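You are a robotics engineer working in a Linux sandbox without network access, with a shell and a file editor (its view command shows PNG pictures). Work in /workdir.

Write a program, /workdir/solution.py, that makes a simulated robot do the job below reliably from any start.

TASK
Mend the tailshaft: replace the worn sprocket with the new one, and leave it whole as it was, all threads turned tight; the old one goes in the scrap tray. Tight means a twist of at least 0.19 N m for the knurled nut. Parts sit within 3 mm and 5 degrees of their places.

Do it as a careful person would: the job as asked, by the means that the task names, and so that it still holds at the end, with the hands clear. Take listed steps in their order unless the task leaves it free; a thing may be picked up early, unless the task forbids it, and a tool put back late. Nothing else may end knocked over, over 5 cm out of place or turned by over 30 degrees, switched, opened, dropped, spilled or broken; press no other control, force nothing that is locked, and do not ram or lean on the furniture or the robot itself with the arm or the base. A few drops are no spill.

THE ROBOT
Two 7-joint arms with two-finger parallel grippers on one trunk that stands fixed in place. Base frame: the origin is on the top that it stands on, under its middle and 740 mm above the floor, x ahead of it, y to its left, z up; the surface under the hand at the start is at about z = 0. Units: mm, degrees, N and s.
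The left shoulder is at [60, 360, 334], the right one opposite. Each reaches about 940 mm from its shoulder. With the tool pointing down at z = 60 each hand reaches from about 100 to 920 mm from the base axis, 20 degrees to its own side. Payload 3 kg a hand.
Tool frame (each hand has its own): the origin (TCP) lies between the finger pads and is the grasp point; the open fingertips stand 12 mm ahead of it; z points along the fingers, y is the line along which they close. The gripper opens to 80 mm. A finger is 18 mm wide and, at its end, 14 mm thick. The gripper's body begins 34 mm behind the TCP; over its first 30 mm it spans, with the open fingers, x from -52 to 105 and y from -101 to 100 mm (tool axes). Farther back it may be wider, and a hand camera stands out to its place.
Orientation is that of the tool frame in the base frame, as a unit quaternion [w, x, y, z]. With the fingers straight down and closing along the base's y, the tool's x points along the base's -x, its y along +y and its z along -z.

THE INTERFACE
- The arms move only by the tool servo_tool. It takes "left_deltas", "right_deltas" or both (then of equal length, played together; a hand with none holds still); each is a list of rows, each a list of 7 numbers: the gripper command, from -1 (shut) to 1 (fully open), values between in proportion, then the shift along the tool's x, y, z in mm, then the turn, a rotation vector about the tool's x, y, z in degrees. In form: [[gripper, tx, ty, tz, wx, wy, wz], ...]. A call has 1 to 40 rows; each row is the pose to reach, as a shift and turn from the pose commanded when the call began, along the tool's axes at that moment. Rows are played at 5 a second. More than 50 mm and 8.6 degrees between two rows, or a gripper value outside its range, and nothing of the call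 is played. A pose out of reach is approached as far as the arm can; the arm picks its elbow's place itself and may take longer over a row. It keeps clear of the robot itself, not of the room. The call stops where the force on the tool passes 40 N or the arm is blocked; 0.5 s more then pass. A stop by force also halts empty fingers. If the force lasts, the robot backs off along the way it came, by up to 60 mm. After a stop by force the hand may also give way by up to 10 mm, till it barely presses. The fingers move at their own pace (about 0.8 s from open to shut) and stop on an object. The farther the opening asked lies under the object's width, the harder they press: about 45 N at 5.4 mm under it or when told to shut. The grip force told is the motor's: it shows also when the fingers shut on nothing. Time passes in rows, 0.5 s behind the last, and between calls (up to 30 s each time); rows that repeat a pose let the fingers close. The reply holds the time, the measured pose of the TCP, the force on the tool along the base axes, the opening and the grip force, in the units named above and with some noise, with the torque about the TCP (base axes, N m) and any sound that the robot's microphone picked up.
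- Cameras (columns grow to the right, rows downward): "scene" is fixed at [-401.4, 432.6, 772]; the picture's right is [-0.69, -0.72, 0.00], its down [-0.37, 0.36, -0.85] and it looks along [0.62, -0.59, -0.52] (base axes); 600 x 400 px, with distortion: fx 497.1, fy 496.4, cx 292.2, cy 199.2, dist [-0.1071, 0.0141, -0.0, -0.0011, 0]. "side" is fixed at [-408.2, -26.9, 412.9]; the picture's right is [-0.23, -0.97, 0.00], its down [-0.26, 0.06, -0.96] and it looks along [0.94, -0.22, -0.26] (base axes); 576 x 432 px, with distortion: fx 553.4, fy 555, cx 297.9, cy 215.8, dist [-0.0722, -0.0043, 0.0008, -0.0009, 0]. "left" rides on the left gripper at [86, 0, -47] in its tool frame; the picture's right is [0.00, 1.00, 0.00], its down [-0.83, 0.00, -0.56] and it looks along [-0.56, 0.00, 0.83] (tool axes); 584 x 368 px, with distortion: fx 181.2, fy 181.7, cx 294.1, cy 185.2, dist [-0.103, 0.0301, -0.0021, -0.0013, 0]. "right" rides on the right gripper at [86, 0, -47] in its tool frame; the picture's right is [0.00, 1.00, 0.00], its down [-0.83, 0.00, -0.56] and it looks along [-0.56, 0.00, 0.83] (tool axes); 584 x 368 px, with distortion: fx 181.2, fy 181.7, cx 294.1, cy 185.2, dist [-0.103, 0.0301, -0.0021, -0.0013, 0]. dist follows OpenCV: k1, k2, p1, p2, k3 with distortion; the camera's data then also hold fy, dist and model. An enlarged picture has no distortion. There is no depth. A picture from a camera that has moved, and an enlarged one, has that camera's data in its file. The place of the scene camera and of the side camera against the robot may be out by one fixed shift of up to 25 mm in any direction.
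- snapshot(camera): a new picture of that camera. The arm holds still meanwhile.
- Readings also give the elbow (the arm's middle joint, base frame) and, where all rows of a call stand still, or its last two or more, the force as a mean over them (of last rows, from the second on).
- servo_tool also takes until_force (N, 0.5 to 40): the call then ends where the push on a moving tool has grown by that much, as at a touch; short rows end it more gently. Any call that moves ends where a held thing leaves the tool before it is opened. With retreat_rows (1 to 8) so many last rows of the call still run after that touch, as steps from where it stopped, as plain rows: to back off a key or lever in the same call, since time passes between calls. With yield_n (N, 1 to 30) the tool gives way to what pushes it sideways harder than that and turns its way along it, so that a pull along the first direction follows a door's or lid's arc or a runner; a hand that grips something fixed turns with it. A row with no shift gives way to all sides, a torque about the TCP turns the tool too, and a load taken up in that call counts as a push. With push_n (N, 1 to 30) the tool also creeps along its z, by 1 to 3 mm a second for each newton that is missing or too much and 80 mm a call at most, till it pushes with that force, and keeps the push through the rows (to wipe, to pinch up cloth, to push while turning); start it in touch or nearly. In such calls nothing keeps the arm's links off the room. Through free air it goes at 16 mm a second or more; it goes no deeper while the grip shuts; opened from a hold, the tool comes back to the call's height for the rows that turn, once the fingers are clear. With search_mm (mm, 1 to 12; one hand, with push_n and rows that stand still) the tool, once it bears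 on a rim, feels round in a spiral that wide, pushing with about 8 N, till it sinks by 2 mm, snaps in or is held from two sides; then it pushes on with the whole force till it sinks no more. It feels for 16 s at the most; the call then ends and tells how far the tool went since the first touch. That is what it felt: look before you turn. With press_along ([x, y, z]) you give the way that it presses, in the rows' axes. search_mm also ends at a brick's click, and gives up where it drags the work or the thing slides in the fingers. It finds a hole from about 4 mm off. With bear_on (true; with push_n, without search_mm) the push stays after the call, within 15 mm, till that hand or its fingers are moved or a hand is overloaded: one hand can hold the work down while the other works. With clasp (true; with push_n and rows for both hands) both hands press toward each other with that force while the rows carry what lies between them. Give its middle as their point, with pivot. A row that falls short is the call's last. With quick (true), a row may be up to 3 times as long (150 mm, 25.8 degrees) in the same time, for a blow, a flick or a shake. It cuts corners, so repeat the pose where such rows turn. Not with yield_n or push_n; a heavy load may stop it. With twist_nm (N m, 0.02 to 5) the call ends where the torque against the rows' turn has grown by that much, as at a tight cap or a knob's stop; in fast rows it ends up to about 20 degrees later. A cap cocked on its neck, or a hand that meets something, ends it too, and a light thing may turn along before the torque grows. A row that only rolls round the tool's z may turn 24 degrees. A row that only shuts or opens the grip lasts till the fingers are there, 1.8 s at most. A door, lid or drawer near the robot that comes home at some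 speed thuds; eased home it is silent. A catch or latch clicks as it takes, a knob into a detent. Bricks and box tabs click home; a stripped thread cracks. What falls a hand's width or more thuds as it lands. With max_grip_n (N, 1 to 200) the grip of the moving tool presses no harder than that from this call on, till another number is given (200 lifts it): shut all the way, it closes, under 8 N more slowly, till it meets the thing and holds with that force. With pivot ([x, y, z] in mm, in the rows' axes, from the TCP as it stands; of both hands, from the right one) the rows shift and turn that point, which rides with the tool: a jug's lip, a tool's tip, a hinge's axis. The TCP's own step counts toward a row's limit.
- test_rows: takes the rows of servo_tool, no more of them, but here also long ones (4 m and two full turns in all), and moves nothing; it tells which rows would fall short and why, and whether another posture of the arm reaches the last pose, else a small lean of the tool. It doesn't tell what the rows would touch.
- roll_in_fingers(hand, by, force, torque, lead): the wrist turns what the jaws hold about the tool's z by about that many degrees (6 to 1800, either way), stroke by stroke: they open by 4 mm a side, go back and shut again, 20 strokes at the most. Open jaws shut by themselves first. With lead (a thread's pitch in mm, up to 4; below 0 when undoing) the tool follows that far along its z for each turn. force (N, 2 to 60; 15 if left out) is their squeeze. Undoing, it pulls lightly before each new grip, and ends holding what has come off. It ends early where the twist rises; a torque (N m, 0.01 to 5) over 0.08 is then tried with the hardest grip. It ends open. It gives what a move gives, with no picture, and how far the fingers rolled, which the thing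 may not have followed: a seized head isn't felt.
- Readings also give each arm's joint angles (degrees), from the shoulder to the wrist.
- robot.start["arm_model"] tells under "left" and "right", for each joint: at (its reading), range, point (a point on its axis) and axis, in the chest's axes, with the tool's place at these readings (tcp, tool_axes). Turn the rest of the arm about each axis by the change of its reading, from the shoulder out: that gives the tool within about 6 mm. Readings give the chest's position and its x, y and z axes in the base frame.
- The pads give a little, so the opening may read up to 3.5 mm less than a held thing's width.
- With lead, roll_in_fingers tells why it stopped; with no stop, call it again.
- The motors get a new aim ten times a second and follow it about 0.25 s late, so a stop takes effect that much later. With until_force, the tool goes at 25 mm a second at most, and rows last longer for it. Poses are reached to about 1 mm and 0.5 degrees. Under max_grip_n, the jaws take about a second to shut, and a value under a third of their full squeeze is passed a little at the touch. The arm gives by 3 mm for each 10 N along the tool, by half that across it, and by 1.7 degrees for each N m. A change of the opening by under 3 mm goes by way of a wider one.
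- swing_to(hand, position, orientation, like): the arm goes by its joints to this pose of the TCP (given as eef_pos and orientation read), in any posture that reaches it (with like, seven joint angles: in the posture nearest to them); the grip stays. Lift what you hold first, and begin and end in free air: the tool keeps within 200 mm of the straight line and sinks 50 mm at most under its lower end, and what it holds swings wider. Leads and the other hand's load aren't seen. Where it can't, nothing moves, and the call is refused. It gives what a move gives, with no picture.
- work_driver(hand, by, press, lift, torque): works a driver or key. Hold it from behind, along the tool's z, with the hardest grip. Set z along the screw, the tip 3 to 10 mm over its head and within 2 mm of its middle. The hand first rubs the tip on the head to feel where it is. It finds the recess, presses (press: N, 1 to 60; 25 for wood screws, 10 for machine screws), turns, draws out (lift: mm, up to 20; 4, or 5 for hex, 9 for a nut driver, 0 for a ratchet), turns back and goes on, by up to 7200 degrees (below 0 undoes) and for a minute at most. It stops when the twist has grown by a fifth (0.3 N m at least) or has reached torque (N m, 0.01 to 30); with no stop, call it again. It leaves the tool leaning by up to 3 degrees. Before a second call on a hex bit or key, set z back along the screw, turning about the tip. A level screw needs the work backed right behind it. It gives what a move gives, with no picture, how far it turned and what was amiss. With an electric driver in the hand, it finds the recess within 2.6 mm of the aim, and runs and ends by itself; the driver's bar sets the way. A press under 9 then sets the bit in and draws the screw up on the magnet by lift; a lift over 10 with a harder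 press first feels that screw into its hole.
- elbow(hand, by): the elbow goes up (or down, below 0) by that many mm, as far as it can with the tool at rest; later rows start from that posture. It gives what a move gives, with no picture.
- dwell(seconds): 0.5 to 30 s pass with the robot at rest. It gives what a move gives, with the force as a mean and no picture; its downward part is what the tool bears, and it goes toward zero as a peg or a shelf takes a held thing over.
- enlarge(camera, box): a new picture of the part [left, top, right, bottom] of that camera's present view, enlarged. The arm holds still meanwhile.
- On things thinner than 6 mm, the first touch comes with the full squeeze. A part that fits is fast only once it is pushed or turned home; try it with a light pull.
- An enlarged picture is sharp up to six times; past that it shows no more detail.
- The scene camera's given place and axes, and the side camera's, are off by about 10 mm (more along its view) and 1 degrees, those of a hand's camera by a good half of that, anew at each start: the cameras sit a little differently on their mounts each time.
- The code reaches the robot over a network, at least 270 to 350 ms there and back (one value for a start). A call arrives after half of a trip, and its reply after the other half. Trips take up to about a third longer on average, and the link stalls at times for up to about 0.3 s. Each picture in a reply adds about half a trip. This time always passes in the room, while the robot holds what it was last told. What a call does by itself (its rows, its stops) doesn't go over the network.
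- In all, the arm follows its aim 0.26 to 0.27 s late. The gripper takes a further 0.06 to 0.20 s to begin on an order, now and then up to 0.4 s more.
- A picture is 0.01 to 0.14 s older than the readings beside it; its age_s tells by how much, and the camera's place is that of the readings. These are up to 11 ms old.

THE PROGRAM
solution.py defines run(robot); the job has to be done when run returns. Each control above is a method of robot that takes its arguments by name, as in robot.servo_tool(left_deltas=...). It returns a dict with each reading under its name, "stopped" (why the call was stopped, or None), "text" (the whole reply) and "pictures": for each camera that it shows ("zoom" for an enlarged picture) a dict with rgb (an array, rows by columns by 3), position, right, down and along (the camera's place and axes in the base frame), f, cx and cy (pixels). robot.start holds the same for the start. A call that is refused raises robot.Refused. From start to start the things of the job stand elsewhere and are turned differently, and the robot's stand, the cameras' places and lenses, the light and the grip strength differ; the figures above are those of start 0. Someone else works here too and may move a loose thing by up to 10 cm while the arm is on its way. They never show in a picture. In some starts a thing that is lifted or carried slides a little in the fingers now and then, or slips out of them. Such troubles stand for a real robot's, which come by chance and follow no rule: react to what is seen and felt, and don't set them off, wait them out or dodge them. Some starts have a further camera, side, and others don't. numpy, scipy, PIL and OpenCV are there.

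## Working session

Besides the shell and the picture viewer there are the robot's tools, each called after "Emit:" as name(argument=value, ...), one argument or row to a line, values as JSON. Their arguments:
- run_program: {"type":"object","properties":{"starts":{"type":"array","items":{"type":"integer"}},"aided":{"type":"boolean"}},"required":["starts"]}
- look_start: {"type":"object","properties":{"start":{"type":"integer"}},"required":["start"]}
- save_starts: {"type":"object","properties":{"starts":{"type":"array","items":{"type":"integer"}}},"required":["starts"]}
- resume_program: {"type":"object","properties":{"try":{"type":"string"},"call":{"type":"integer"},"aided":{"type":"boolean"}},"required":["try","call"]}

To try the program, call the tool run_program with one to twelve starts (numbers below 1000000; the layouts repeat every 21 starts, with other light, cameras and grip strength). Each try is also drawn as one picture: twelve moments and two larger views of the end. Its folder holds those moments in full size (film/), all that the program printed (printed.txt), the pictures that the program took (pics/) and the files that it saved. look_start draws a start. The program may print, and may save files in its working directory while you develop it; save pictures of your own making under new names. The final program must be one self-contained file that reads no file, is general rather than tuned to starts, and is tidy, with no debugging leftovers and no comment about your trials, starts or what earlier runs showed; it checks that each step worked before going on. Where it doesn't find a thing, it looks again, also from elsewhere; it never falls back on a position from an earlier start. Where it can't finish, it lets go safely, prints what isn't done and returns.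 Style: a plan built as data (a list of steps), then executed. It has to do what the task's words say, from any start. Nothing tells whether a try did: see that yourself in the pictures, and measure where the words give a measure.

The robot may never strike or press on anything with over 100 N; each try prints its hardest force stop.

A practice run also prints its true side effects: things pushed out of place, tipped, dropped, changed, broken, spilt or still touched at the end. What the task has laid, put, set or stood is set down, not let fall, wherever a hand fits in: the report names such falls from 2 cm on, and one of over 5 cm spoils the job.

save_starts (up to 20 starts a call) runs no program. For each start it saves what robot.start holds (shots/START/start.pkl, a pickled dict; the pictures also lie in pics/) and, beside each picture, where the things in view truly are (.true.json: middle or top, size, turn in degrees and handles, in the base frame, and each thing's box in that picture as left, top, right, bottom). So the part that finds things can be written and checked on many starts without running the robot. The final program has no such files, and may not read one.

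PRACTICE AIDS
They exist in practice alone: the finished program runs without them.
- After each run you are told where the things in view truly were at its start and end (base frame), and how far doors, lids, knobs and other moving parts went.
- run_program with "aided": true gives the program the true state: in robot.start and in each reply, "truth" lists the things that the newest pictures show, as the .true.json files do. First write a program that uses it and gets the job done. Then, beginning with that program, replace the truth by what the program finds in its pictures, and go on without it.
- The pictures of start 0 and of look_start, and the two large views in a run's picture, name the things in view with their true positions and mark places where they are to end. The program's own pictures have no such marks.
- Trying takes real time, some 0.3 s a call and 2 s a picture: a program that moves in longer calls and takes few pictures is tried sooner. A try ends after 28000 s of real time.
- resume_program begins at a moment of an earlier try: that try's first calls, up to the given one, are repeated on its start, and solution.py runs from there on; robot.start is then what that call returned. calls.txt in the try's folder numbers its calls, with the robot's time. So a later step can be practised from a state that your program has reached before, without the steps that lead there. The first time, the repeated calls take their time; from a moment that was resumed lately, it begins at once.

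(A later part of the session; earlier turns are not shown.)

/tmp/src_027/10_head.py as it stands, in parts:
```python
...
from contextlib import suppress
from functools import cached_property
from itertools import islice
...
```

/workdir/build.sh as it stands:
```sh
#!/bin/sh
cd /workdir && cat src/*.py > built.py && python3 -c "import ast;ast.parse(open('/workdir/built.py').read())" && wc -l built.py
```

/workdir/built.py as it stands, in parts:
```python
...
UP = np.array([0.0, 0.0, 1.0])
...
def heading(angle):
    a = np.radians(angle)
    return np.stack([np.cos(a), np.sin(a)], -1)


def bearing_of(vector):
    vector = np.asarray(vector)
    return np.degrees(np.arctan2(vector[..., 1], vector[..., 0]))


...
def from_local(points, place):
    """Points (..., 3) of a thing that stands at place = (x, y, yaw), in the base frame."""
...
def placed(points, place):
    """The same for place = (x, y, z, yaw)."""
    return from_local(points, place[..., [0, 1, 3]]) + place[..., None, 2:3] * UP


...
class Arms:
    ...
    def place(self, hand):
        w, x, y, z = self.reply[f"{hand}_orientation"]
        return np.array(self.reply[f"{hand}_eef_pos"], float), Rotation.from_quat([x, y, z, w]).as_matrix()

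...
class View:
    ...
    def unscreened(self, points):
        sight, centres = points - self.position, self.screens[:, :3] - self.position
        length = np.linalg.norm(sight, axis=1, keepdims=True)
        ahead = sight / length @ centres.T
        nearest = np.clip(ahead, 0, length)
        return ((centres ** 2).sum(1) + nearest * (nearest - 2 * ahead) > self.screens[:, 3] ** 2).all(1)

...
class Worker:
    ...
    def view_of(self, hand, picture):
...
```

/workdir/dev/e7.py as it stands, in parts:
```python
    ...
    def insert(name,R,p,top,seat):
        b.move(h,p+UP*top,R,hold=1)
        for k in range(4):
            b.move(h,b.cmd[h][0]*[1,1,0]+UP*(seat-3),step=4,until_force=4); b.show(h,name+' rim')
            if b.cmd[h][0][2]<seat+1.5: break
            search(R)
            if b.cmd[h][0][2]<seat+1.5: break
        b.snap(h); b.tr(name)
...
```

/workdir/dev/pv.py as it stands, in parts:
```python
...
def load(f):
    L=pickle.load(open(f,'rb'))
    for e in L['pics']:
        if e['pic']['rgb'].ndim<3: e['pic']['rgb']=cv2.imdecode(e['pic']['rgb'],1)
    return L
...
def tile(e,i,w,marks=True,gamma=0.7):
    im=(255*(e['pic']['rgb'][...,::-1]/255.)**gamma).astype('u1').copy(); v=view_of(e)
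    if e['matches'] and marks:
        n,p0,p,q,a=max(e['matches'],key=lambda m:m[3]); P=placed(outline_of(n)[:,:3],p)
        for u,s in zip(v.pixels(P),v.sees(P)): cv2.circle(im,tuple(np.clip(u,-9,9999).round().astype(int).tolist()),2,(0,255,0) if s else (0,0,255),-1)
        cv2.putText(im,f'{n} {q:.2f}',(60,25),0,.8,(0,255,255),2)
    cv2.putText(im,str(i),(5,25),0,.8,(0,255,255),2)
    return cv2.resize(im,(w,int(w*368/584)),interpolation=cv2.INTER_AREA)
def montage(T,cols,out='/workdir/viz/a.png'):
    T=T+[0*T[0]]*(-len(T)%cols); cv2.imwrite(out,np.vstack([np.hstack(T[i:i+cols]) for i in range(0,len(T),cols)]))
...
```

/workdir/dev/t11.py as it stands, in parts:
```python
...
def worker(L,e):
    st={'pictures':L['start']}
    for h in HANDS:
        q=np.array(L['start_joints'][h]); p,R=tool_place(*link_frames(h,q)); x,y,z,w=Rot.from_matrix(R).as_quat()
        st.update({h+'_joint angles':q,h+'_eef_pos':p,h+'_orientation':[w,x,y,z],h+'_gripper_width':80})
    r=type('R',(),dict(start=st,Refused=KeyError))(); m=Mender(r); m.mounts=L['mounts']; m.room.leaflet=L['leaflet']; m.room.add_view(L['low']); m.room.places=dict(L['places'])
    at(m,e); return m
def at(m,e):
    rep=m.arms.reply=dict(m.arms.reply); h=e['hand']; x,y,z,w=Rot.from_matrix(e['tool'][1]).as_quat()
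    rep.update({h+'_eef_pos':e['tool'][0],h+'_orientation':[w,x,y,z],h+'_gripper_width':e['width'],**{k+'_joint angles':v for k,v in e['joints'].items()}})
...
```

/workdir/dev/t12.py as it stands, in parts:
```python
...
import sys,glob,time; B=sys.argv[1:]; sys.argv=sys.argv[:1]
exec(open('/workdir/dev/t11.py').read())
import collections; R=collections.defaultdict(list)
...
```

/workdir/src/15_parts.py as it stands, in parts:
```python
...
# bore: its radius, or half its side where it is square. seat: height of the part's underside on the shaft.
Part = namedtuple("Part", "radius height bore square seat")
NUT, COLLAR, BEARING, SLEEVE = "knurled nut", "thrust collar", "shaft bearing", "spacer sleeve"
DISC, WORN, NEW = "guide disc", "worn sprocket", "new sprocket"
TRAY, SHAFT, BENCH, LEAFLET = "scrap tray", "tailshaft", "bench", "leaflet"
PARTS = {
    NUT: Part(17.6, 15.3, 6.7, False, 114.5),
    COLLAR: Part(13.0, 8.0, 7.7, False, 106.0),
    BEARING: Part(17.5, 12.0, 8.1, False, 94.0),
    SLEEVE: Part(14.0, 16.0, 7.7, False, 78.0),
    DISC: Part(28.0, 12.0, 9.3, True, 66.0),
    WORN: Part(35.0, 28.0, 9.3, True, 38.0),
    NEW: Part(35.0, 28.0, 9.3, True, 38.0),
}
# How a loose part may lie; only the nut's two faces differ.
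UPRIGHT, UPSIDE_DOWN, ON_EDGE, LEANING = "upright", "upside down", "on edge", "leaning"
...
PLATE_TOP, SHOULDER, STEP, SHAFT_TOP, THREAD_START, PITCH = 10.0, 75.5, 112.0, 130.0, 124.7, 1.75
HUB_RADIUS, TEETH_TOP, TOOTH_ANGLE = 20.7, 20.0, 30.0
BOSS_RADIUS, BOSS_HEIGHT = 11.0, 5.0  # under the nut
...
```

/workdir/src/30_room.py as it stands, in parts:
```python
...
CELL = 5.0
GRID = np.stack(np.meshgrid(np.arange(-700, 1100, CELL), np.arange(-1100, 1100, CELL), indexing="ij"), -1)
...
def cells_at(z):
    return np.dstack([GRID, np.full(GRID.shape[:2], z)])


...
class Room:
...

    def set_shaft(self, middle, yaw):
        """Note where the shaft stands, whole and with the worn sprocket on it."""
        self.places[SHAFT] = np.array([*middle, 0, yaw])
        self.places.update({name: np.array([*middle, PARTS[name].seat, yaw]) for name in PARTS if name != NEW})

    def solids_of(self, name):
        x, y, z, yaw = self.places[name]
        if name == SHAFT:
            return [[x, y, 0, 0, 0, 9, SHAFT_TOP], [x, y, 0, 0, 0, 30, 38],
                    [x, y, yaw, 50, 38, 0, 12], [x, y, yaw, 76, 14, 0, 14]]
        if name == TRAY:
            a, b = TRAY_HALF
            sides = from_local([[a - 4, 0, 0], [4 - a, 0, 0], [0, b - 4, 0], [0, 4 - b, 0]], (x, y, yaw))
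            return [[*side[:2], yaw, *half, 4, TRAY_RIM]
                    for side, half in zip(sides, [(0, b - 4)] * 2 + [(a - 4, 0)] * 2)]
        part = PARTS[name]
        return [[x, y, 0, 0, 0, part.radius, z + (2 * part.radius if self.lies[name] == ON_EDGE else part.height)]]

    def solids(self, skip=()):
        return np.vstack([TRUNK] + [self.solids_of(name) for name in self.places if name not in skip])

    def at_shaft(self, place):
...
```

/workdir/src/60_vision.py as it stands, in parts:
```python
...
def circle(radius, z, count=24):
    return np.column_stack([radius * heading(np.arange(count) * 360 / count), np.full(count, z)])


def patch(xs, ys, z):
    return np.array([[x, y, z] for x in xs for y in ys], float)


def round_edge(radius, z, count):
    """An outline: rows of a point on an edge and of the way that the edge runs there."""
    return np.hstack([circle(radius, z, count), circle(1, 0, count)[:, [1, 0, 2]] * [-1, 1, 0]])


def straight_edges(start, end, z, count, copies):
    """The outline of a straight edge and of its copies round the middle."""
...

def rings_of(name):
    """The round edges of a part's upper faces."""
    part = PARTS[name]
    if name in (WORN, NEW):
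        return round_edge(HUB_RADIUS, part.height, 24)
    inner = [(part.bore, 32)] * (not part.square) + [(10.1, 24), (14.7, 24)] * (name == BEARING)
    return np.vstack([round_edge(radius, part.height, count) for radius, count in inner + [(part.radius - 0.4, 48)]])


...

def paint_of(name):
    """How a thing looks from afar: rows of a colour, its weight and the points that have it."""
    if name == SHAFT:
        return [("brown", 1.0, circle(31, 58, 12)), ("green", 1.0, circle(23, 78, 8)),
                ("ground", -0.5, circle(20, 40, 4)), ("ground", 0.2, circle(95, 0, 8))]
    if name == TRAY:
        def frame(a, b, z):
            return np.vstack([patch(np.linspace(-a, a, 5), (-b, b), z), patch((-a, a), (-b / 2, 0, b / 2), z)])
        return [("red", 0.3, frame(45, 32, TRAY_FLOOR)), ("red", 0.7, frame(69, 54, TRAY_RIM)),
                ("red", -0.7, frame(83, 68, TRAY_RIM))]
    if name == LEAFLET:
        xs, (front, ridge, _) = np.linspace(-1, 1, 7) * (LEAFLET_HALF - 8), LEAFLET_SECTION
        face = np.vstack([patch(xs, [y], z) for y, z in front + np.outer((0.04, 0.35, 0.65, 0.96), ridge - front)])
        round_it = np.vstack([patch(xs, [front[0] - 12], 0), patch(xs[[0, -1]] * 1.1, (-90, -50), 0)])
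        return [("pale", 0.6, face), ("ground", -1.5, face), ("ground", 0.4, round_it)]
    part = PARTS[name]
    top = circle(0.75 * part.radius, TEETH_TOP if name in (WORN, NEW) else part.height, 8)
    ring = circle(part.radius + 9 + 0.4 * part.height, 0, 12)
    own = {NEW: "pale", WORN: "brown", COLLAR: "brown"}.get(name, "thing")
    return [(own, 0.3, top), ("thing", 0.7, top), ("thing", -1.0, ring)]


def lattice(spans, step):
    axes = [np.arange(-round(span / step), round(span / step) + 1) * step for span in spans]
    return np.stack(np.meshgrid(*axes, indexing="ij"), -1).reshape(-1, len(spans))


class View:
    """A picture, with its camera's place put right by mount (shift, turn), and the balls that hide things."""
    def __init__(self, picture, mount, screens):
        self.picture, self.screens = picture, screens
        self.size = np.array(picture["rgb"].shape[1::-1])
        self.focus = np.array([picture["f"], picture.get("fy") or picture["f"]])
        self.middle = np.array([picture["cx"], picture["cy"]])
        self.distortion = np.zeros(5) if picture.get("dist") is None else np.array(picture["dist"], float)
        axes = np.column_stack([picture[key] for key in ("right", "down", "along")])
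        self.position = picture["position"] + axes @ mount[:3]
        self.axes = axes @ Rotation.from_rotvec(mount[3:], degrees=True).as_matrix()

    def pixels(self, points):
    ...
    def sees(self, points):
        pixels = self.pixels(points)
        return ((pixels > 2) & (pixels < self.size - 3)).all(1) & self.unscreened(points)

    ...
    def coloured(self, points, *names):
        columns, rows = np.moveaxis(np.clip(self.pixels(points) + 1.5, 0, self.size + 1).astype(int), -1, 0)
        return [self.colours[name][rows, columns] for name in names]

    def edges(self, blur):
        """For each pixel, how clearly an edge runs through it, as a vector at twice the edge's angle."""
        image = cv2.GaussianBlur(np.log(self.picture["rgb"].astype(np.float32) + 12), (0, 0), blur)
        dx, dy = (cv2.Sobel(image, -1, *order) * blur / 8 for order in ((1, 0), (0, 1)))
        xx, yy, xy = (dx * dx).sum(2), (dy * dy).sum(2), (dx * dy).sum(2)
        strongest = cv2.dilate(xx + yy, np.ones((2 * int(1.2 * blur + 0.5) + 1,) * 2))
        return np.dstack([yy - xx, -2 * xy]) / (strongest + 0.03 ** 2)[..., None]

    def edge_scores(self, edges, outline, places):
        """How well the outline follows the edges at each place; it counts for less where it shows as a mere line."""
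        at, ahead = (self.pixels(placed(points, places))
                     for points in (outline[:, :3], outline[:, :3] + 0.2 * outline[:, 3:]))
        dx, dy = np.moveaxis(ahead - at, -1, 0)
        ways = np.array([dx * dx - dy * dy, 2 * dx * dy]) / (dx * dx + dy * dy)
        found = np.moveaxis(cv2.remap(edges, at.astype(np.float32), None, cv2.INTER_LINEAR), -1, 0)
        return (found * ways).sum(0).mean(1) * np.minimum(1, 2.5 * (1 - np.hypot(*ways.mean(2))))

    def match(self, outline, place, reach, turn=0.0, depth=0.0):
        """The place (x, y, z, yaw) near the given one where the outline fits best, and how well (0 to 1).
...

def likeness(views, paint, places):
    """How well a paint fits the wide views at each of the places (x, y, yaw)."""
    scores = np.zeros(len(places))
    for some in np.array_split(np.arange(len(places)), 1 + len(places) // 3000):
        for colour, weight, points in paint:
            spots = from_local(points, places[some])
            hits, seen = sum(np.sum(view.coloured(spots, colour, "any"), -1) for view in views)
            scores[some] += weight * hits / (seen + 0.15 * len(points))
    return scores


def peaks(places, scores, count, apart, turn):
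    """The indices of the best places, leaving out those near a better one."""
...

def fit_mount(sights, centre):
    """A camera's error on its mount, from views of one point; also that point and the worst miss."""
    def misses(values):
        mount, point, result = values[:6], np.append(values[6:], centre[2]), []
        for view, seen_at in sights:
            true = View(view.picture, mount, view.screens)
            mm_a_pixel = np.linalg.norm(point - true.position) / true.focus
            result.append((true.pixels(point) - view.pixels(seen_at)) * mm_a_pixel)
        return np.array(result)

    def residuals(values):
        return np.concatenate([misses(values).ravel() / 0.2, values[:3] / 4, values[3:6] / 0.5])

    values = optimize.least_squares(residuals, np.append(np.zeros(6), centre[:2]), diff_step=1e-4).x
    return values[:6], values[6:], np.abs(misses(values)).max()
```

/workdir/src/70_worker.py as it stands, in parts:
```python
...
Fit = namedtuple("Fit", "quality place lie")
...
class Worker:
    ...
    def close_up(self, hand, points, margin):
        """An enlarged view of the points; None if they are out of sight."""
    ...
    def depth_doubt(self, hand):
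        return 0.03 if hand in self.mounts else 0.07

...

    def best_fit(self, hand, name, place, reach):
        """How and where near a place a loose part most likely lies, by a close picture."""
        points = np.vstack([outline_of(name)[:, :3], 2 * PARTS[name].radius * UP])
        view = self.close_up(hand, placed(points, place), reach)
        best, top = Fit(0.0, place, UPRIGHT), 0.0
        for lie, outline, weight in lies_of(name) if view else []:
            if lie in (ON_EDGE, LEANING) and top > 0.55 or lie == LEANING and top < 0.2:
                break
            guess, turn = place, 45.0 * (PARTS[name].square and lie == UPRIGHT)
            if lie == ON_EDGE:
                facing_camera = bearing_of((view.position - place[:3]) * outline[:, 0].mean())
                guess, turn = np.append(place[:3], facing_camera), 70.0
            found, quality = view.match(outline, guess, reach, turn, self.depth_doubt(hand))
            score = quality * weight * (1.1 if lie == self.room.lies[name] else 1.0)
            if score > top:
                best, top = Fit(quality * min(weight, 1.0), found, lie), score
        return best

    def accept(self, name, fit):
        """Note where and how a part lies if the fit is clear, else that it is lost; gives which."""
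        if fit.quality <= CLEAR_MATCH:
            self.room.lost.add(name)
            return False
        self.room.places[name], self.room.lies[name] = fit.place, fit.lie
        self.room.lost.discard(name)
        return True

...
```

```bash
cd /workdir && cat > /tmp/e1.py <<'E'
import sys; sys.path.insert(0,'/workdir'); from sub import sub
sub('15_parts.py','''Part = namedtuple("Part", "radius height bore square seat")''','''Part = namedtuple("Part", "radius height bore square seat tint")''')
sub('15_parts.py','''    NUT: Part(17.6, 15.3, 6.7, False, 114.5),
    COLLAR: Part(13.0, 8.0, 7.7, False, 106.0),
    BEARING: Part(17.5, 12.0, 8.1, False, 94.0),
    SLEEVE: Part(14.0, 16.0, 7.7, False, 78.0),
    DISC: Part(28.0, 12.0, 9.3, True, 66.0),
    WORN: Part(35.0, 28.0, 9.3, True, 38.0),
    NEW: Part(35.0, 28.0, 9.3, True, 38.0),
}
''','''    NUT: Part(17.6, 15.3, 6.7, False, 114.5, "steel"),
    COLLAR: Part(13.0, 8.0, 7.7, False, 106.0, "brass"),
    BEARING: Part(17.5, 12.0, 8.1, False, 94.0, "red"),
    SLEEVE: Part(14.0, 16.0, 7.7, False, 78.0, "steel"),
    DISC: Part(28.0, 12.0, 9.3, True, 66.0, "green"),
    WORN: Part(35.0, 28.0, 9.3, True, 38.0, "rust"),
    NEW: Part(35.0, 28.0, 9.3, True, 38.0, "steel"),
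}
# The colours of the parts' faces: how much bluer than red they are, and how green, as logarithms.
TINTS = {"steel": (-0.04, 0.025), "brass": (-1.05, 0.29), "red": (-1.1, -0.17), "green": (0.02, 0.18),
         "rust": (-0.66, 0.1)}
''')
s=open('/workdir/src/60_vision.py').read()
a=s.index('def rings_of'); b=s.index('def paint_of')
s=s[:a]+'''def inner_rings(name, z, underside=False):
    """The round edges within a part's face."""
    part = PARTS[name]
    rings = [(part.bore, 32)] * (not part.square) + [(10.1, 24), (14.7, 24)] * (name == BEARING)
    return [round_edge(radius, z, count) for radius, count in rings + [(BOSS_RADIUS, 32)] * (name == NUT and underside)]


def outline_of(name, lie=UPRIGHT):
    """The edges of the upper faces of a thing that lies flat."""
    if name == SHAFT:
        return np.vstack([straight_edges((-48, 35), (48, 35), PLATE_TOP, 20, 2),
                          straight_edges((50, -33), (50, 33), PLATE_TOP, 12, 2),
                          straight_edges((53, 12), (73, 12), 5, 4, 2), straight_edges((53, -12), (73, -12), 5, 4, 2)])
    part, turned_over = PARTS[name], lie == UPSIDE_DOWN
    edges = inner_rings(name, part.height, turned_over)
    if part.square:
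        edges += [straight_edges((part.bore, -8), (part.bore, 8), part.height, 8, 4)]
    if name in SPROCKETS:
        edges += [straight_edges((30.5, 4.9 * side), (34.5, 2.4 * side), TEETH_TOP, 2, 12) for side in (1, -1)]
        return np.vstack(edges + [round_edge(HUB_RADIUS, part.height, 24)])
    return np.vstack(edges + [round_edge(part.radius - 0.4, part.height - BOSS_HEIGHT * turned_over, 48)])


def drum_edges(radius, low, high, sight):
    """The edges of an upright drum that show along a line of sight."""
    near, far = (round_edge(radius, z, 40) for z in ((high, low) if sight[2] < 0 else (low, high)))
    front = near[:, :2] @ sight[:2] < 0
    flanks = [[*radius * heading(bearing_of(sight) + side), z, 0, 0, 1]
              for side in (90, -90) for z in np.arange(low + 1.5, high - 1, 1.5)]
    return np.vstack([near[front | (abs(sight[2]) > 0.2)], far[front], flanks])


def tipped(name, angle, sight):
    """The outline of a part that is tipped toward its x, with its rim on the bench, and points inside its top."""
    part, turn = PARTS[name], Rotation.from_euler("y", angle, degrees=True)
    sight, boss = turn.inv().apply(sight / np.linalg.norm(sight)), BOSS_HEIGHT * (name == NUT)
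    edges = [drum_edges(part.radius - 0.2, boss, part.height, sight)]
    if abs(sight[2]) > 0.3:
        edges += inner_rings(name, part.height * (sight[2] < 0), sight[2] > 0)
    elif boss:
        edges += [drum_edges(BOSS_RADIUS, 0, boss, sight)]
    edges, inside = np.vstack(edges), circle((part.bore + part.radius) / 2, part.height - 1 if abs(angle) < 90 else 1)
    middle = np.abs(heading(angle)) @ [part.height / 2, part.radius] * UP
    points, inside = (turn.apply(each - part.height / 2 * UP) + middle for each in (edges[:, :3], inside))
    return np.hstack([points, turn.apply(edges[:, 3:])]), inside


# A way for a part to lie, at a yaw give or take turn. Its swatch are points that show the tint.
Guess = namedtuple("Guess", "lie yaw turn outline swatch tint weight")


def guesses(name, yaw, sight):
    """How a loose part may lie, as seen along a line of sight; the nut's faint boss counts for more.

    On edge, its top faces away from its x.
    """
    part, two_faced = PARTS[name], name == NUT
    face = circle((part.bore + part.radius) / 2, part.height)
    yield Guess(UPRIGHT, yaw, 45.0 * part.square, outline_of(name), face, part.tint, 1.0)
    if two_faced:
        yield Guess(UPSIDE_DOWN, yaw, 0.0, outline_of(name, UPSIDE_DOWN), face, part.tint, 1.25)
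    if name in SPROCKETS:
        return
    crest = patch((-2, 0, 2), (-3, 0, 3), 2 * part.radius - 1)
    for yaw in range(0, 360 if two_faced else 180, 30):
        outline, _ = tipped(name, -90, from_local([sight], (0, 0, -yaw))[0])
        yield Guess(ON_EDGE, yaw, 15.0, outline, crest, "steel" if name == BEARING else part.tint, 0.85)
    for yaw in range(0, 360, 45):
        for angle in (27, 207)[:1 + two_faced]:
            yield Guess(LEANING, yaw, 0.0, *tipped(name, angle, from_local([sight], (0, 0, -yaw))[0]), part.tint, 0.8)


'''+s[b:]
s=s.replace('''    part = PARTS[name]
    top = circle(0.75 * part.radius, TEETH_TOP if name in (WORN, NEW) else part.height, 8)
    ring = circle(part.radius + 9 + 0.4 * part.height, 0, 12)
    own = {NEW: "pale", WORN: "brown", COLLAR: "brown"}.get(name, "thing")
    return [(own, 0.3, top), ("thing", 0.7, top), ("thing", -1.0, ring)]
''','''    teeth = circle(0.75 * PARTS[NEW].radius, TEETH_TOP, 8)
    return [("pale", 0.3, teeth), ("thing", 0.7, teeth), ("thing", -1.0, circle(PARTS[NEW].radius + 20, 0, 12))]
''').replace('''    """How a thing looks from afar: rows of a colour, its weight and the points that have it."""''',
'''    """How a thing of the survey looks from afar: rows of a colour, its weight and the points that have it."""''')
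s=s.replace('''    def edges(self, blur):
''','''    def has_tint(self, points, tint):
        """Whether the points have that tint rather than another part's."""
        columns, rows = np.clip(self.pixels(points).round(), 0, self.size - 1).astype(int).T
        r, g, b = np.log(self.picture["rgb"][rows, columns] + 4.0).T
        tone = np.median([b - r, g - (r + b) / 2], axis=1)
        off = {each: np.hypot(*(tone - TINTS[each]) / [0.3, 0.06]) for each in TINTS}
        return off[tint] < min(off.values()) + 1

    def edges(self, blur):
''')
s=s.replace('''def fit_mount(''','''def strays(view, name, bare):
    """The places (x, y, z, yaw) at which a wide view shows something of a part's size on the bare cells."""
    part = PARTS[name]
    odd = 1.0 * (view.coloured(cells_at(0.6 * part.height), "thing")[0] & bare)
    near, wide = (ndimage.gaussian_filter(odd, share * part.radius / CELL) for share in (0.5, 1.5))
    standing_out = near - wide > 0.2
    places = np.pad(GRID[standing_out], ((0, 0), (0, 2)))
    return places[peaks(places[:, :3], (near - wide)[standing_out], 5, part.radius + 15, 180)]


def fit_mount(''')
open('/workdir/src/60_vision.py','w').write(s)
sub('15_parts.py','''TRAY, SHAFT, BENCH, LEAFLET''','''SPROCKETS = (WORN, NEW)
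TRAY, SHAFT, BENCH, LEAFLET''')
sub('15_parts.py','''    if name in (WORN, NEW):''','''    if name in SPROCKETS:''')
s=open('/workdir/src/70_worker.py').read()
a=s.index('    def best_fit'); b=s.index('    def accept')
s=s[:a]+'''    def best_fit(self, hand, name, place, reach):
        """How and where near a place a loose part most likely lies, by a close picture."""
        points = np.vstack([outline_of(name)[:, :3], 2 * PARTS[name].radius * UP])
        view = self.close_up(hand, placed(points, place), reach)
        best, top = Fit(0.0, place, UPRIGHT), 0.0
        for guess in guesses(name, place[3], place[:3] + PARTS[name].radius * UP - view.position) if view else []:
            if guess.lie in (ON_EDGE, LEANING) and top > 0.55 and best.lie != guess.lie:
                break
            found, quality = view.match(guess.outline, np.append(place[:3], guess.yaw), reach, guess.turn,
                                        self.depth_doubt(hand))
            quality *= view.has_tint(placed(guess.swatch, found), guess.tint) * self.room.plausibility(name, found)
            score = quality * guess.weight * (1.1 if guess.lie == self.room.lies[name] else 1.0)
            if score > top:
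                best, top = Fit(quality * min(guess.weight, 1.0), found, guess.lie), score
        return best

'''+s[b:]
open('/workdir/src/70_worker.py','w').write(s)
sub('30_room.py','''    def set_shaft(self''','''    def plausibility(self, name, place):
        """A weight for a sign of a part at a place: less where another part is thought to be."""
        others = [self.places[each] for each in PARTS if each != name and each in self.places]
        return 0.6 if any(np.linalg.norm((place - each)[:3] * [1, 1, 3]) < 20 for each in others) else 1.0

    def set_shaft(self''')
E
python3 /tmp/e1.py && ./build.sh && cat dev/t12.py
```

```text
1922 built.py
# offline: best_fit on all logged close-ups of loose parts
import sys,glob,time; B=sys.argv[1:]; sys.argv=sys.argv[:1]
exec(open('/workdir/dev/t11.py').read())
import collections; R=collections.defaultdict(list)
for f in B:
    L=load(f); m=None
    for i,e in enumerate(L['pics']):
        if not e['matches']: continue
        n,p0,p,q,a=e['matches'][0]
        if n not in PARTS or p0[2]>10 or a[0] not in (12,14) or not e['truth']: continue
        t=[x for x in e['truth'] if x['name']==n and 'centre' in x and not(n==DISC and abs(x['centre'][2]-32)<1)]
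        if not t: continue
        t=t[0]; m=m or worker(L,e); at(m,e); m.close_up=lambda *a:view_of(e); t0=time.time(); fit=m.best_fit(e['hand'],n,p0,a[0]); d=np.hypot(*(fit.place[:2]-t['centre'][:2]))
        R[n].append(time.time()-t0)
        if fit.quality>FAINT_MATCH and (fit.lie!=UPRIGHT or d>12 or t.get('tilt',0)>5): print(f[-15:-4],i,n,fit.lie,f'q {fit.quality:.2f} d {d:.1f} true tilt',t.get('tilt'),'dist',int(np.linalg.norm(view_of(e).position-p0[:3])),flush=True)
print({n:(len(v),round(np.mean(v),2),round(max(v),1)) for n,v in R.items()})
```

```bash
cd /workdir && cat > dev/t14.py <<'E'
# offline: best_fit on logged close-ups. mode odd = truly tipped parts; cross = wrong names on true parts; junk = nothing there
import sys,glob,time,random; B=sys.argv[1:]; sys.argv=sys.argv[:1]
exec(open('/workdir/dev/t11.py').read())
mode=B[0]; rng=np.random.default_rng(0); Q=[]; T=[]
def loose(e): return [x for x in (e['truth'] or []) if x['name'] in PARTS and 'centre' in x and x['centre'][2]<30]
for f in B[2:]:
    L=load(f); m=None
    for i,e in enumerate(L['pics']):
        if e['pic']['f']<250 or not e['truth'] or 'screens' not in e: continue
        v=view_of(e); jobs=[]
        for x in loose(e):
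            c=np.array(x['centre']); u=v.pixels(c[None])[0]; d=(c-v.position)@v.axes[:,2]; s=v.focus[0]/d
            if d<20 or s<1.8 or (u<25*s).any() or (u>v.size-25*s).any() or not v.unscreened(c[None]+[0,0,8])[0]: continue
            tilt=x.get('tilt',0); z=max(0,round(c[2]-(PARTS[x['name']].height/2 if tilt in(0,180) else PARTS[x['name']].radius if tilt==90 else 99))); z*=z>2
            p0=np.array([*c[:2]+rng.uniform(-7,7,2),z,0])
            if mode=='odd' and (tilt not in(0,180) or z>5): jobs.append((x['name'],p0,x))
            if mode=='flat' and tilt in(0,180): jobs.append((x['name'],p0,x))
            if mode=='cross': jobs.append((rng.choice([n for n in PARTS if n!=x['name']]),p0,x))
        if mode=='junk' and e['matches']:
            n,p0,p,q,a=e['matches'][0]
            if n in PARTS and p0[2]<10 and a[0] in(14,18) and all(np.hypot(*(p0[:2]-x['centre'][:2]))>50 for x in loose(e)): jobs.append((n,p0,None))
        for n,p0,x in jobs:
            if rng.uniform()>float(B[1]): continue
            m=m or worker(L,e); m.room.places={}; at(m,e); m.close_up=lambda *a:v; t0=time.time(); fit=m.best_fit(e['hand'],n,p0,14); T.append(time.time()-t0); Q.append(fit.quality)
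            d=np.hypot(*(fit.place[:2]-x['centre'][:2])) if x else 0
            if mode=='odd' or (fit.quality>0.3 if mode!='flat' else fit.quality<0.4 or fit.lie!=(UPSIDE_DOWN if n==NUT and x.get('tilt') else UPRIGHT)): print(f[7:-4],i,n,fit.lie,f'q {fit.quality:.2f} d {d:.1f} yaw {fit.place[3]:.0f} z {p0[2]:.0f}',x and (x['name'][-7:],x.get('tilt'),x['yaw']),fit.place[:2].round(),'dist',int(np.linalg.norm(v.position-p0[:3])),flush=True)
print(mode,len(Q),np.percentile(Q,[0,10,50,90,100]).round(2).tolist(),'time',round(np.mean(T),1),round(max(T),1))
E
(python3 dev/t14.py odd 1 data/k/036_start{0,1,12,7,9,14}.pkl data/k/029_start44.pkl data/k/035_start106.pkl > /tmp/odd.txt 2>&1 &) ; timeout 500 python3 dev/t14.py junk 0.25 data/k/036_start{0,1,12,7,9,16}.pkl data/k/029_start44.pkl data/k/035_start106.pkl; sleep 20; wc -l /tmp/odd.txt; awk '{k=$1; c[k]++; if(c[k]<=9) print}' /tmp/odd.txt | cut -c5-150
```

```text
91 /tmp/odd.txt
start0 31 spacer sleeve on edge q 0.53 d 0.4 yaw 35 z 0 (' sleeve', 90, 126.0) [125. -95.] dist 341
start0 36 spacer sleeve on edge q 0.67 d 1.2 yaw 36 z 0 (' sleeve', 90, 126.0) [124. -94.] dist 197
start0 39 spacer sleeve on edge q 0.53 d 1.0 yaw 36 z 0 (' sleeve', 90, 126.0) [125. -94.] dist 390
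start0 43 spacer sleeve on edge q 0.67 d 1.3 yaw 36 z 0 (' sleeve', 90, 126.0) [124. -94.] dist 195
start0 68 guide disc leaning q 0.24 d 2.0 yaw 90 z 0 ('de disc', 113, -24.0) [ 237. -155.] dist 256
start0 73 guide disc upright q 0.24 d 2.1 yaw -23 z 0 ('de disc', 113, -24.0) [ 236. -155.] dist 315
start0 79 guide disc upright q 0.26 d 0.9 yaw -26 z 0 ('de disc', 113, -24.0) [ 238. -153.] dist 387
start0 80 guide disc upright q 0.28 d 1.0 yaw -25 z 0 ('de disc', 113, -24.0) [ 238. -154.] dist 388
start0 81 guide disc upright q 0.25 d 0.9 yaw -26 z 0 ('de disc', 113, -24.0) [ 238. -153.] dist 387
start1 43 spacer sleeve on edge q 0.55 d 14.7 yaw 3 z 0 (' sleeve', 90, 94.0) [259. -78.] dist 537
eback (most recent call last):
le "/workdir/dev/t14.py", line 24, in <module>
m=m or worker(L,e); m.room.places={}; at(m,e); m.close_up=lambda *a:v; t0=time.time(); fit=m.best_fit(e['hand'],n,p0,14); T.append(time.time()-t0)
                                                                                           ~~~~~~~~~~^^^^^^^^^^^^^^^^^^^
le "<string>", line 1291, in best_fit
le "<string>", line 946, in guesses
le "<string>", line 919, in tipped
le "<string>", line 885, in inner_rings
Error: can't multiply sequence by non-int of type 'numpy.bool'
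```

```bash
cd /workdir && pkill -f t14.py; python3 - <<'E'
import sys; sys.path.insert(0,'/workdir'); from sub import sub
sub('60_vision.py','''    rings = [(part.bore, 32)] * (not part.square) + [(10.1, 24), (14.7, 24)] * (name == BEARING)
    return [round_edge(radius, z, count) for radius, count in rings + [(BOSS_RADIUS, 32)] * (name == NUT and underside)]
''','''    rings = [(part.bore, 32)] * (not part.square) + [(10.1, 24), (14.7, 24)] * (name == BEARING)
    if name == NUT and underside:
        rings.append((BOSS_RADIUS, 32))
    return [round_edge(radius, z, count) for radius, count in rings]
''')
E
./build.sh; cat > /tmp/prof.py <<'E'
import sys,time; sys.argv=sys.argv[:1]
exec(open('/workdir/dev/t11.py').read())
L=load('data/k/036_start12.pkl'); e=L['pics'][156]; m=worker(L,e); v=view_of(e); m.close_up=lambda *a:v
import cProfile,pstats
pr=cProfile.Profile(); pr.enable(); print(m.best_fit(e['hand'],NUT,np.array([433,-105,0,0.]),14)); pr.disable(); pstats.Stats(pr).sort_stats('tottime').print_stats(8)
E
python3 /tmp/prof.py | cut -c1-150 | grep -v "^$" | head -16; nproc; uptime
```

```text
1924 built.py
Fit(quality=np.float64(0.23201883829429737), place=array([430.9, -96.2,   0. , 262.3]), lie='on edge')
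         97138 function calls (97126 primitive calls) in 7.691 seconds
   Ordered by: internal time
   List reduced from 241 to 8 due to restriction <8>
   ncalls  tottime  percall  cumtime  percall filename:lineno(function)
      660    2.125    0.003    2.906    0.004 <string>:992(pixels)
     2222    1.135    0.001    1.135    0.001 {method 'reduce' of 'numpy.ufunc' objects}
      689    0.776    0.001    1.031    0.001 <string>:54(from_local)
      661    0.648    0.001    1.678    0.003 <string>:64(placed)
     1980    0.631    0.000    0.631    0.000 <string>:994(<genexpr>)
      300    0.432    0.001    5.611    0.019 <string>:1058(edge_scores)
      300    0.335    0.001    0.335    0.001 {remap}
2
 00:28:41 up 11:26,  0 users,  load average: 0.65, 1.11, 0.80
```

```bash
cd /workdir && python3 - <<'E'
import sys; sys.path.insert(0,'/workdir'); from sub import sub
s=open('/workdir/src/60_vision.py').read()
a=s.index('    def edge_scores'); b=s.index('def likeness')
s=s[:a]+'''    def edge_scores(self, edges, outline, place, shifts):
        """How well the outline follows the edges at each shift; it counts for less where it shows as a mere line."""
        points, ahead = placed(outline[:, :3], place), placed(outline[:, :3] + 0.2 * outline[:, 3:], place)
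        dx, dy = (self.pixels(ahead) - self.pixels(points)).T
        ways = np.column_stack([dx * dx - dy * dy, 2 * dx * dy]) / (dx * dx + dy * dy)[:, None]
        found = cv2.remap(edges, self.pixels(points + shifts[:, None]).astype(np.float32), None, cv2.INTER_LINEAR)
        return found.reshape(len(shifts), -1) @ ways.ravel() / len(ways) * min(1, 2.5 - 2.5 * np.hypot(*ways.mean(0)))

    def match(self, outline, place, reach, turn=0.0, depth=0.0):
        """The place (x, y, z, yaw) near the given one where the outline fits best, and how well (0 to 1).

        It may shift level by reach, turn by turn, and seem nearer or farther by the share depth.
        """
        seen = self.sees(placed(outline[:, :3], place))
        if seen.mean() < 0.5:
            return place, 0.0
        size, outline, level = np.hypot(*outline[:, :2].T).max(), outline[seen], place[2]
        spans = np.array([reach, reach, depth * size, np.radians(turn) * size])
        for step in (max(1.0, size / 22), 0.5, 0.15):
            sight = place[:3] + outline[:, 2].mean() * UP - self.position
            edges = self.edges(max(0.9, max(0.9 * step, 0.4) * self.focus[0] / (sight @ self.axes[:, 2])))
            shifts = lattice(spans[:3], step) @ [[1, 0, 0], [0, 1, 0], sight / size]
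            turned_places = place + lattice(spans[3:], step) * [0, 0, 0, np.degrees(1 / size)]
            scores = np.array([self.edge_scores(edges, outline, each, shifts) for each in turned_places])
            i, j = np.unravel_index(np.argmax(scores), scores.shape)
            place, spans = turned_places[i] + np.append(shifts[j], 0), np.minimum(spans, 1.2 * step)
        sight = place[:3] + outline[:, 2].mean() * UP - self.position
        return place + np.append(sight, 0) * (level - place[2]) / sight[2], scores.max()


'''+s[b:]
open('/workdir/src/60_vision.py','w').write(s)
E
./build.sh; python3 /tmp/prof.py | cut -c1-150 | grep -v "^$" | head -12
cat > dev/fitview.py <<'E'
# usage: fitview.py (pkl NAME pic x y z)... -> overlays of best_fit
import sys; B=sys.argv[1:]; sys.argv=sys.argv[:1]
exec(open('/workdir/dev/t11.py').read())
_m=View.match; R=[]
def mm(self,outline,*a):
    r=_m(self,outline,*a); R.append((outline,*r)); return r
View.match=mm; T=[]
for k in range(0,len(B),6):
    L=load(f'data/k/{B[k]}.pkl'); e=L['pics'][int(B[k+2])]; m=worker(L,e); m.room.places={}; v=view_of(e); m.close_up=lambda *a:v; R.clear()
    fit=m.best_fit(e['hand'],globals()[B[k+1]],np.array([*map(float,B[k+3:k+6]),0]),14); print(fit,[round(r[2],2) for r in R])
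    im=tile(e,B[k+2],584,False); o=[r[0] for r in R if r[1] is fit.place]
    for u in v.pixels(placed(o[0][:,:3],fit.place)) if o else []: cv2.circle(im,tuple(u.round().astype(int).tolist()),1,(0,255,0),-1)
    T.append(im)
montage(T,3)
E
python3 dev/fitview.py 036_start12 NUT 156 430 -109 0 036_start12 NUT 151 430 -109 0 036_start12 NUT 46 430 -109 0 036_start1 SLEEVE 43 261 -63 0 036_start7 BEARING 53 239 141 7 036_start9 NUT 37 151 51 10 | sed 's/np.float64//g' | cut -c1-260
```

```text
1923 built.py
Fit(quality=np.float64(0.23185855511361214), place=array([430.9, -96.2,   0. , 262.5]), lie='on edge')
         94192 function calls (94180 primitive calls) in 4.686 seconds
   Ordered by: internal time
   List reduced from 234 to 8 due to restriction <8>
   ncalls  tottime  percall  cumtime  percall filename:lineno(function)
     1122    1.116    0.001    1.543    0.001 <string>:992(pixels)
     2138    0.961    0.000    0.961    0.000 {method 'reduce' of 'numpy.ufunc' objects}
      354    0.655    0.002    2.705    0.008 <string>:1058(edge_scores)
      354    0.412    0.001    0.412    0.001 {remap}
     3366    0.333    0.000    0.333    0.000 <string>:994(<genexpr>)
       90    0.290    0.003    1.863    0.021 <string>:1050(edges)
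       90    0.236    0.003    0.236    0.003 {GaussianBlur}
Fit(quality=(0.3007972136506058), place=array([ 428.9, -109. ,    0. ,  260.5]), lie='on edge') [(0.19), (0.18), (0.29), (0.22), (0.23), (0.25), (0.14), (0.18), (0.16), (0.14), (0.21), (0.35), (0.09), (0.17), (0.14), (0.16), (0.21), (0.2), (0.17), (0.21), (0.2
Fit(quality=(0.32527637856997044), place=array([ 430.5, -112.2,    0. ,  264. ]), lie='on edge') [(0.15), (0.18), (0.24), (0.26), (0.25), (0.28), (0.18), (0.18), (0.22), (0.24), (0.37), (0.38), (0.17), (0.18), (0.25), (0.17), (0.14), (0.16), (0.16), (0.16), (0
Fit(quality=(0.36180289307830016), place=array([ 426.8, -109.6,    0. ,  259.4]), lie='on edge') [(0.24), (0.21), (0.29), (0.24), (0.31), (0.37), (0.23), (0.22), (0.26), (0.22), (0.21), (0.43), (0.21), (0.27), (0.22), (0.15), (0.2), (0.17), (0.2), (0.19), (0.2
Fit(quality=(0.547127186603894), place=array([258.9, -77.5,   0. ,   3.6]), lie='on edge') [(0.31), (0.64), (0.36), (0.21), (0.25), (0.32), (0.25), (0.26), (0.23), (0.17), (0.26), (0.23), (0.25), (0.27), (0.24)]
Fit(quality=(0.3871579875385467), place=array([237.9, 139.4,   7. , 141.7]), lie='on edge') [(0.21), (0.22), (0.2), (0.24), (0.23), (0.32), (0.46), (0.15), (0.14), (0.2), (0.21), (0.11), (0.18), (0.2), (0.16)]
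Fit(quality=(0.5346168232420634), place=array([153.1,  55.9,  10. ,   0. ]), lie='upside down') [(0.58), (0.53)]
```

View /workdir/viz/a.png

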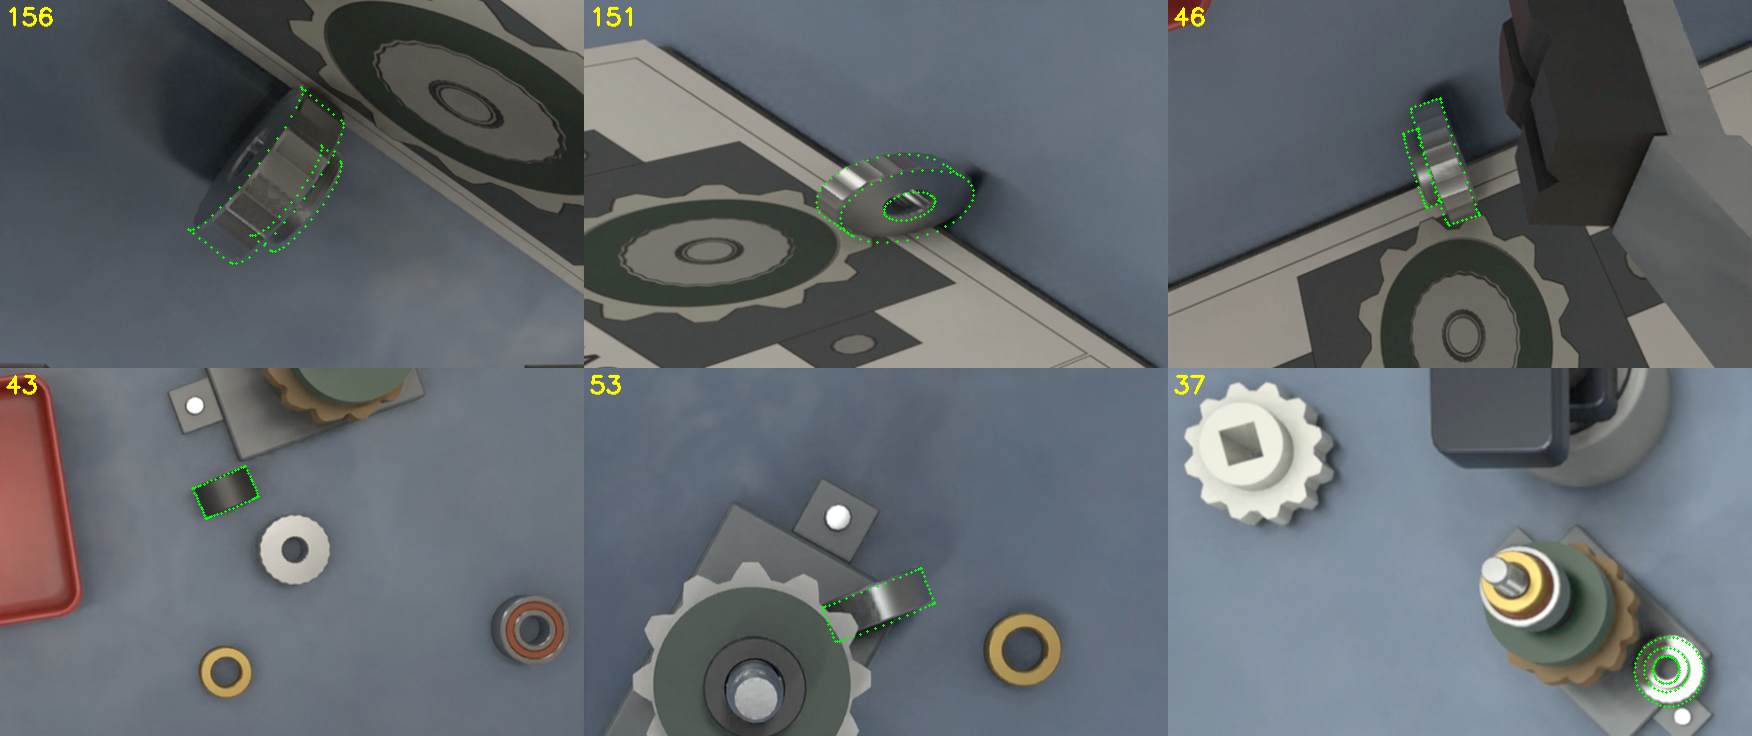

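```bash
cd /workdir && python3 - <<'E'
import sys; sys.path.insert(0,'/workdir'); from sub import sub
sub('60_vision.py','''360 if two_faced else 180, 30):''','''360 if two_faced else 180, 15):''')
sub('60_vision.py','''yield Guess(ON_EDGE, yaw, 15.0,''','''yield Guess(ON_EDGE, yaw, 7.0,''')
sub('60_vision.py','''        self.picture, self.screens = picture, screens
''','''        self.picture, self.screens, self.edges = picture, screens, cache(self.find_edges)
''')
sub('60_vision.py','''    def edges(self, blur):''','''    def find_edges(self, blur):''')
sub('60_vision.py','''            edges = self.edges(max(0.9, max(0.9 * step, 0.4) * self.focus[0] / (sight @ self.axes[:, 2])))
''','''            edges = self.edges(round(max(0.9, max(0.9 * step, 0.4) * self.focus[0] / (sight @ self.axes[:, 2])), 1))
''')
sub('10_head.py','import cached_property','import cache, cached_property')
E
./build.sh; python3 /tmp/prof.py | cut -c1-150 | grep -v "^$" | head -2
(python3 dev/t14.py odd 0.6 data/k/036_start{0,1,12,7,9,14}.pkl data/k/029_start44.pkl data/k/035_start106.pkl > /tmp/odd.txt 2>&1 &) ; timeout 500 python3 dev/t14.py junk 0.3 data/k/036_start{0,1,12,7,9,16}.pkl data/k/029_start44.pkl data/k/035_start106.pkl;  wc -l /tmp/odd.txt; awk '{k=$1; c[k]++; if(c[k]<=8) print}' /tmp/odd.txt | cut -c5-150
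```

```text
1923 built.py
Fit(quality=np.float64(0.25361153614483206), place=array([433.4, -96.3,   0. , 264.9]), lie='on edge')
         130993 function calls (130981 primitive calls) in 3.098 seconds
036_start12 88 knurled nut on edge q 0.31 d 0.0 yaw 161 z 0 None [207. -44.] dist 718
036_start12 106 knurled nut on edge q 0.38 d 0.0 yaw 78 z 0 None [486. 184.] dist 560
036_start12 125 knurled nut on edge q 0.43 d 0.0 yaw 267 z 0 None [ 456. -217.] dist 655
036_start7 100 shaft bearing on edge q 0.31 d 0.0 yaw 92 z 0 None [233.  56.] dist 308
81 /tmp/odd.txt
start0 31 spacer sleeve on edge q 0.53 d 0.4 yaw 35 z 0 (' sleeve', 90, 126.0) [125. -95.] dist 341
start0 36 spacer sleeve on edge q 0.67 d 1.2 yaw 36 z 0 (' sleeve', 90, 126.0) [124. -94.] dist 197
start0 68 guide disc leaning q 0.24 d 2.0 yaw 90 z 0 ('de disc', 113, -24.0) [ 237. -155.] dist 256
start0 73 guide disc upright q 0.23 d 2.1 yaw -23 z 0 ('de disc', 113, -24.0) [ 236. -155.] dist 315
start0 79 guide disc upright q 0.26 d 0.9 yaw -26 z 0 ('de disc', 113, -24.0) [ 238. -153.] dist 387
start0 80 guide disc upright q 0.29 d 1.0 yaw -25 z 0 ('de disc', 113, -24.0) [ 238. -154.] dist 388
start0 81 guide disc upright q 0.25 d 0.9 yaw -26 z 0 ('de disc', 113, -24.0) [ 238. -153.] dist 387
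start0 84 guide disc on edge q 0.16 d 18.4 yaw 166 z 0 ('de disc', 113, -24.0) [ 248. -167.] dist 197
start12 46 knurled nut on edge q 0.36 d 3.3 yaw 260 z 0 ('led nut', 90, 171.0) [ 427. -110.] dist 382
start12 52 knurled nut on edge q 0.26 d 1.3 yaw 261 z 0 ('led nut', 90, 171.0) [ 429. -109.] dist 462
start12 151 knurled nut on edge q 0.33 d 3.2 yaw 263 z 0 ('led nut', 90, 171.0) [ 430. -112.] dist 696
start12 156 knurled nut on edge q 0.26 d 1.0 yaw 261 z 0 ('led nut', 90, 171.0) [ 429. -109.] dist 200
start7 47 shaft bearing on edge q 0.22 d 10.0 yaw 75 z 8 ('bearing', 90, 51.0) [230. 137.] dist 305
start7 53 shaft bearing on edge q 0.39 d 2.0 yaw 142 z 8 ('bearing', 90, 51.0) [238. 139.] dist 372
start7 97 shaft bearing on edge q 0.26 d 2.1 yaw 142 z 8 ('bearing', 90, 51.0) [238. 139.] dist 184
start7 105 shaft bearing on edge q 0.35 d 3.0 yaw 142 z 8 ('bearing', 90, 51.0) [238. 138.] dist 369
start7 111 shaft bearing on edge q 0.31 d 9.6 yaw 141 z 8 ('bearing', 90, 51.0) [246. 148.] dist 371
start7 123 shaft bearing on edge q 0.27 d 10.9 yaw 148 z 8 ('bearing', 90, 51.0) [246. 149.] dist 302
start7 129 shaft bearing on edge q 0.43 d 2.8 yaw 142 z 8 ('bearing', 90, 51.0) [238. 138.] dist 369
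start7 135 shaft bearing on edge q 0.30 d 9.8 yaw 141 z 8 ('bearing', 90, 51.0) [246. 148.] dist 372
start9 17 knurled nut leaning q 0.30 d 13.9 yaw 135 z 8 ('led nut', 180, 108.0) [144.  39.] dist 314
start9 30 knurled nut upside down q 0.46 d 1.0 yaw 0 z 8 ('led nut', 180, 108.0) [152.  51.] dist 380
start9 45 knurled nut upside down q 0.31 d 1.6 yaw 0 z 8 ('led nut', 180, 108.0) [152.  50.] dist 570
start14 93 knurled nut upright q 0.77 d 5.2 yaw 0 z 8 ('led nut', 0, -62.0) [254. 244.] dist 555
start14 115 knurled nut upright q 0.65 d 5.7 yaw 0 z 8 ('led nut', 0, -62.0) [254. 245.] dist 562
start14 141 knurled nut upright q 0.78 d 5.2 yaw 0 z 8 ('led nut', 0, -62.0) [255. 239.] dist 528
start14 147 knurled nut upright q 0.79 d 5.2 yaw 0 z 8 ('led nut', 0, -62.0) [255. 239.] dist 529
start14 149 knurled nut upright q 0.78 d 5.2 yaw 0 z 8 ('led nut', 0, -62.0) [255. 239.] dist 529
start44 14 knurled nut upright q 0.30 d 4.6 yaw 0 z 0 ('led nut', 36, -86.0) [293. -65.] dist 170
start44 15 knurled nut upright q 0.30 d 4.8 yaw 0 z 0 ('led nut', 36, -86.0) [294. -65.] dist 169
start44 17 knurled nut upright q 0.46 d 3.4 yaw 0 z 0 ('led nut', 30, -95.0) [290. -62.] dist 181
start44 18 knurled nut leaning q 0.32 d 6.4 yaw 225 z 0 ('led nut', 30, -95.0) [288. -65.] dist 179
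start44 49 knurled nut leaning q 0.58 d 5.4 yaw 225 z 0 ('led nut', 30, -95.0) [288. -63.] dist 375
start106 22 knurled nut on edge q 0.41 d 4.6 yaw 247 z 0 ('led nut', 84, -46.0) [161. 332.] dist 526
start106 54 knurled nut on edge q 0.39 d 11.6 yaw 246 z 0 ('led nut', 90, -24.0) [172. 341.] dist 498
start106 88 knurled nut on edge q 0.38 d 5.6 yaw 66 z 0 ('led nut', 90, -24.0) [167. 336.] dist 534
80 [0.14, 0.21, 0.36, 0.6, 0.79] time 2.0 7.7
```

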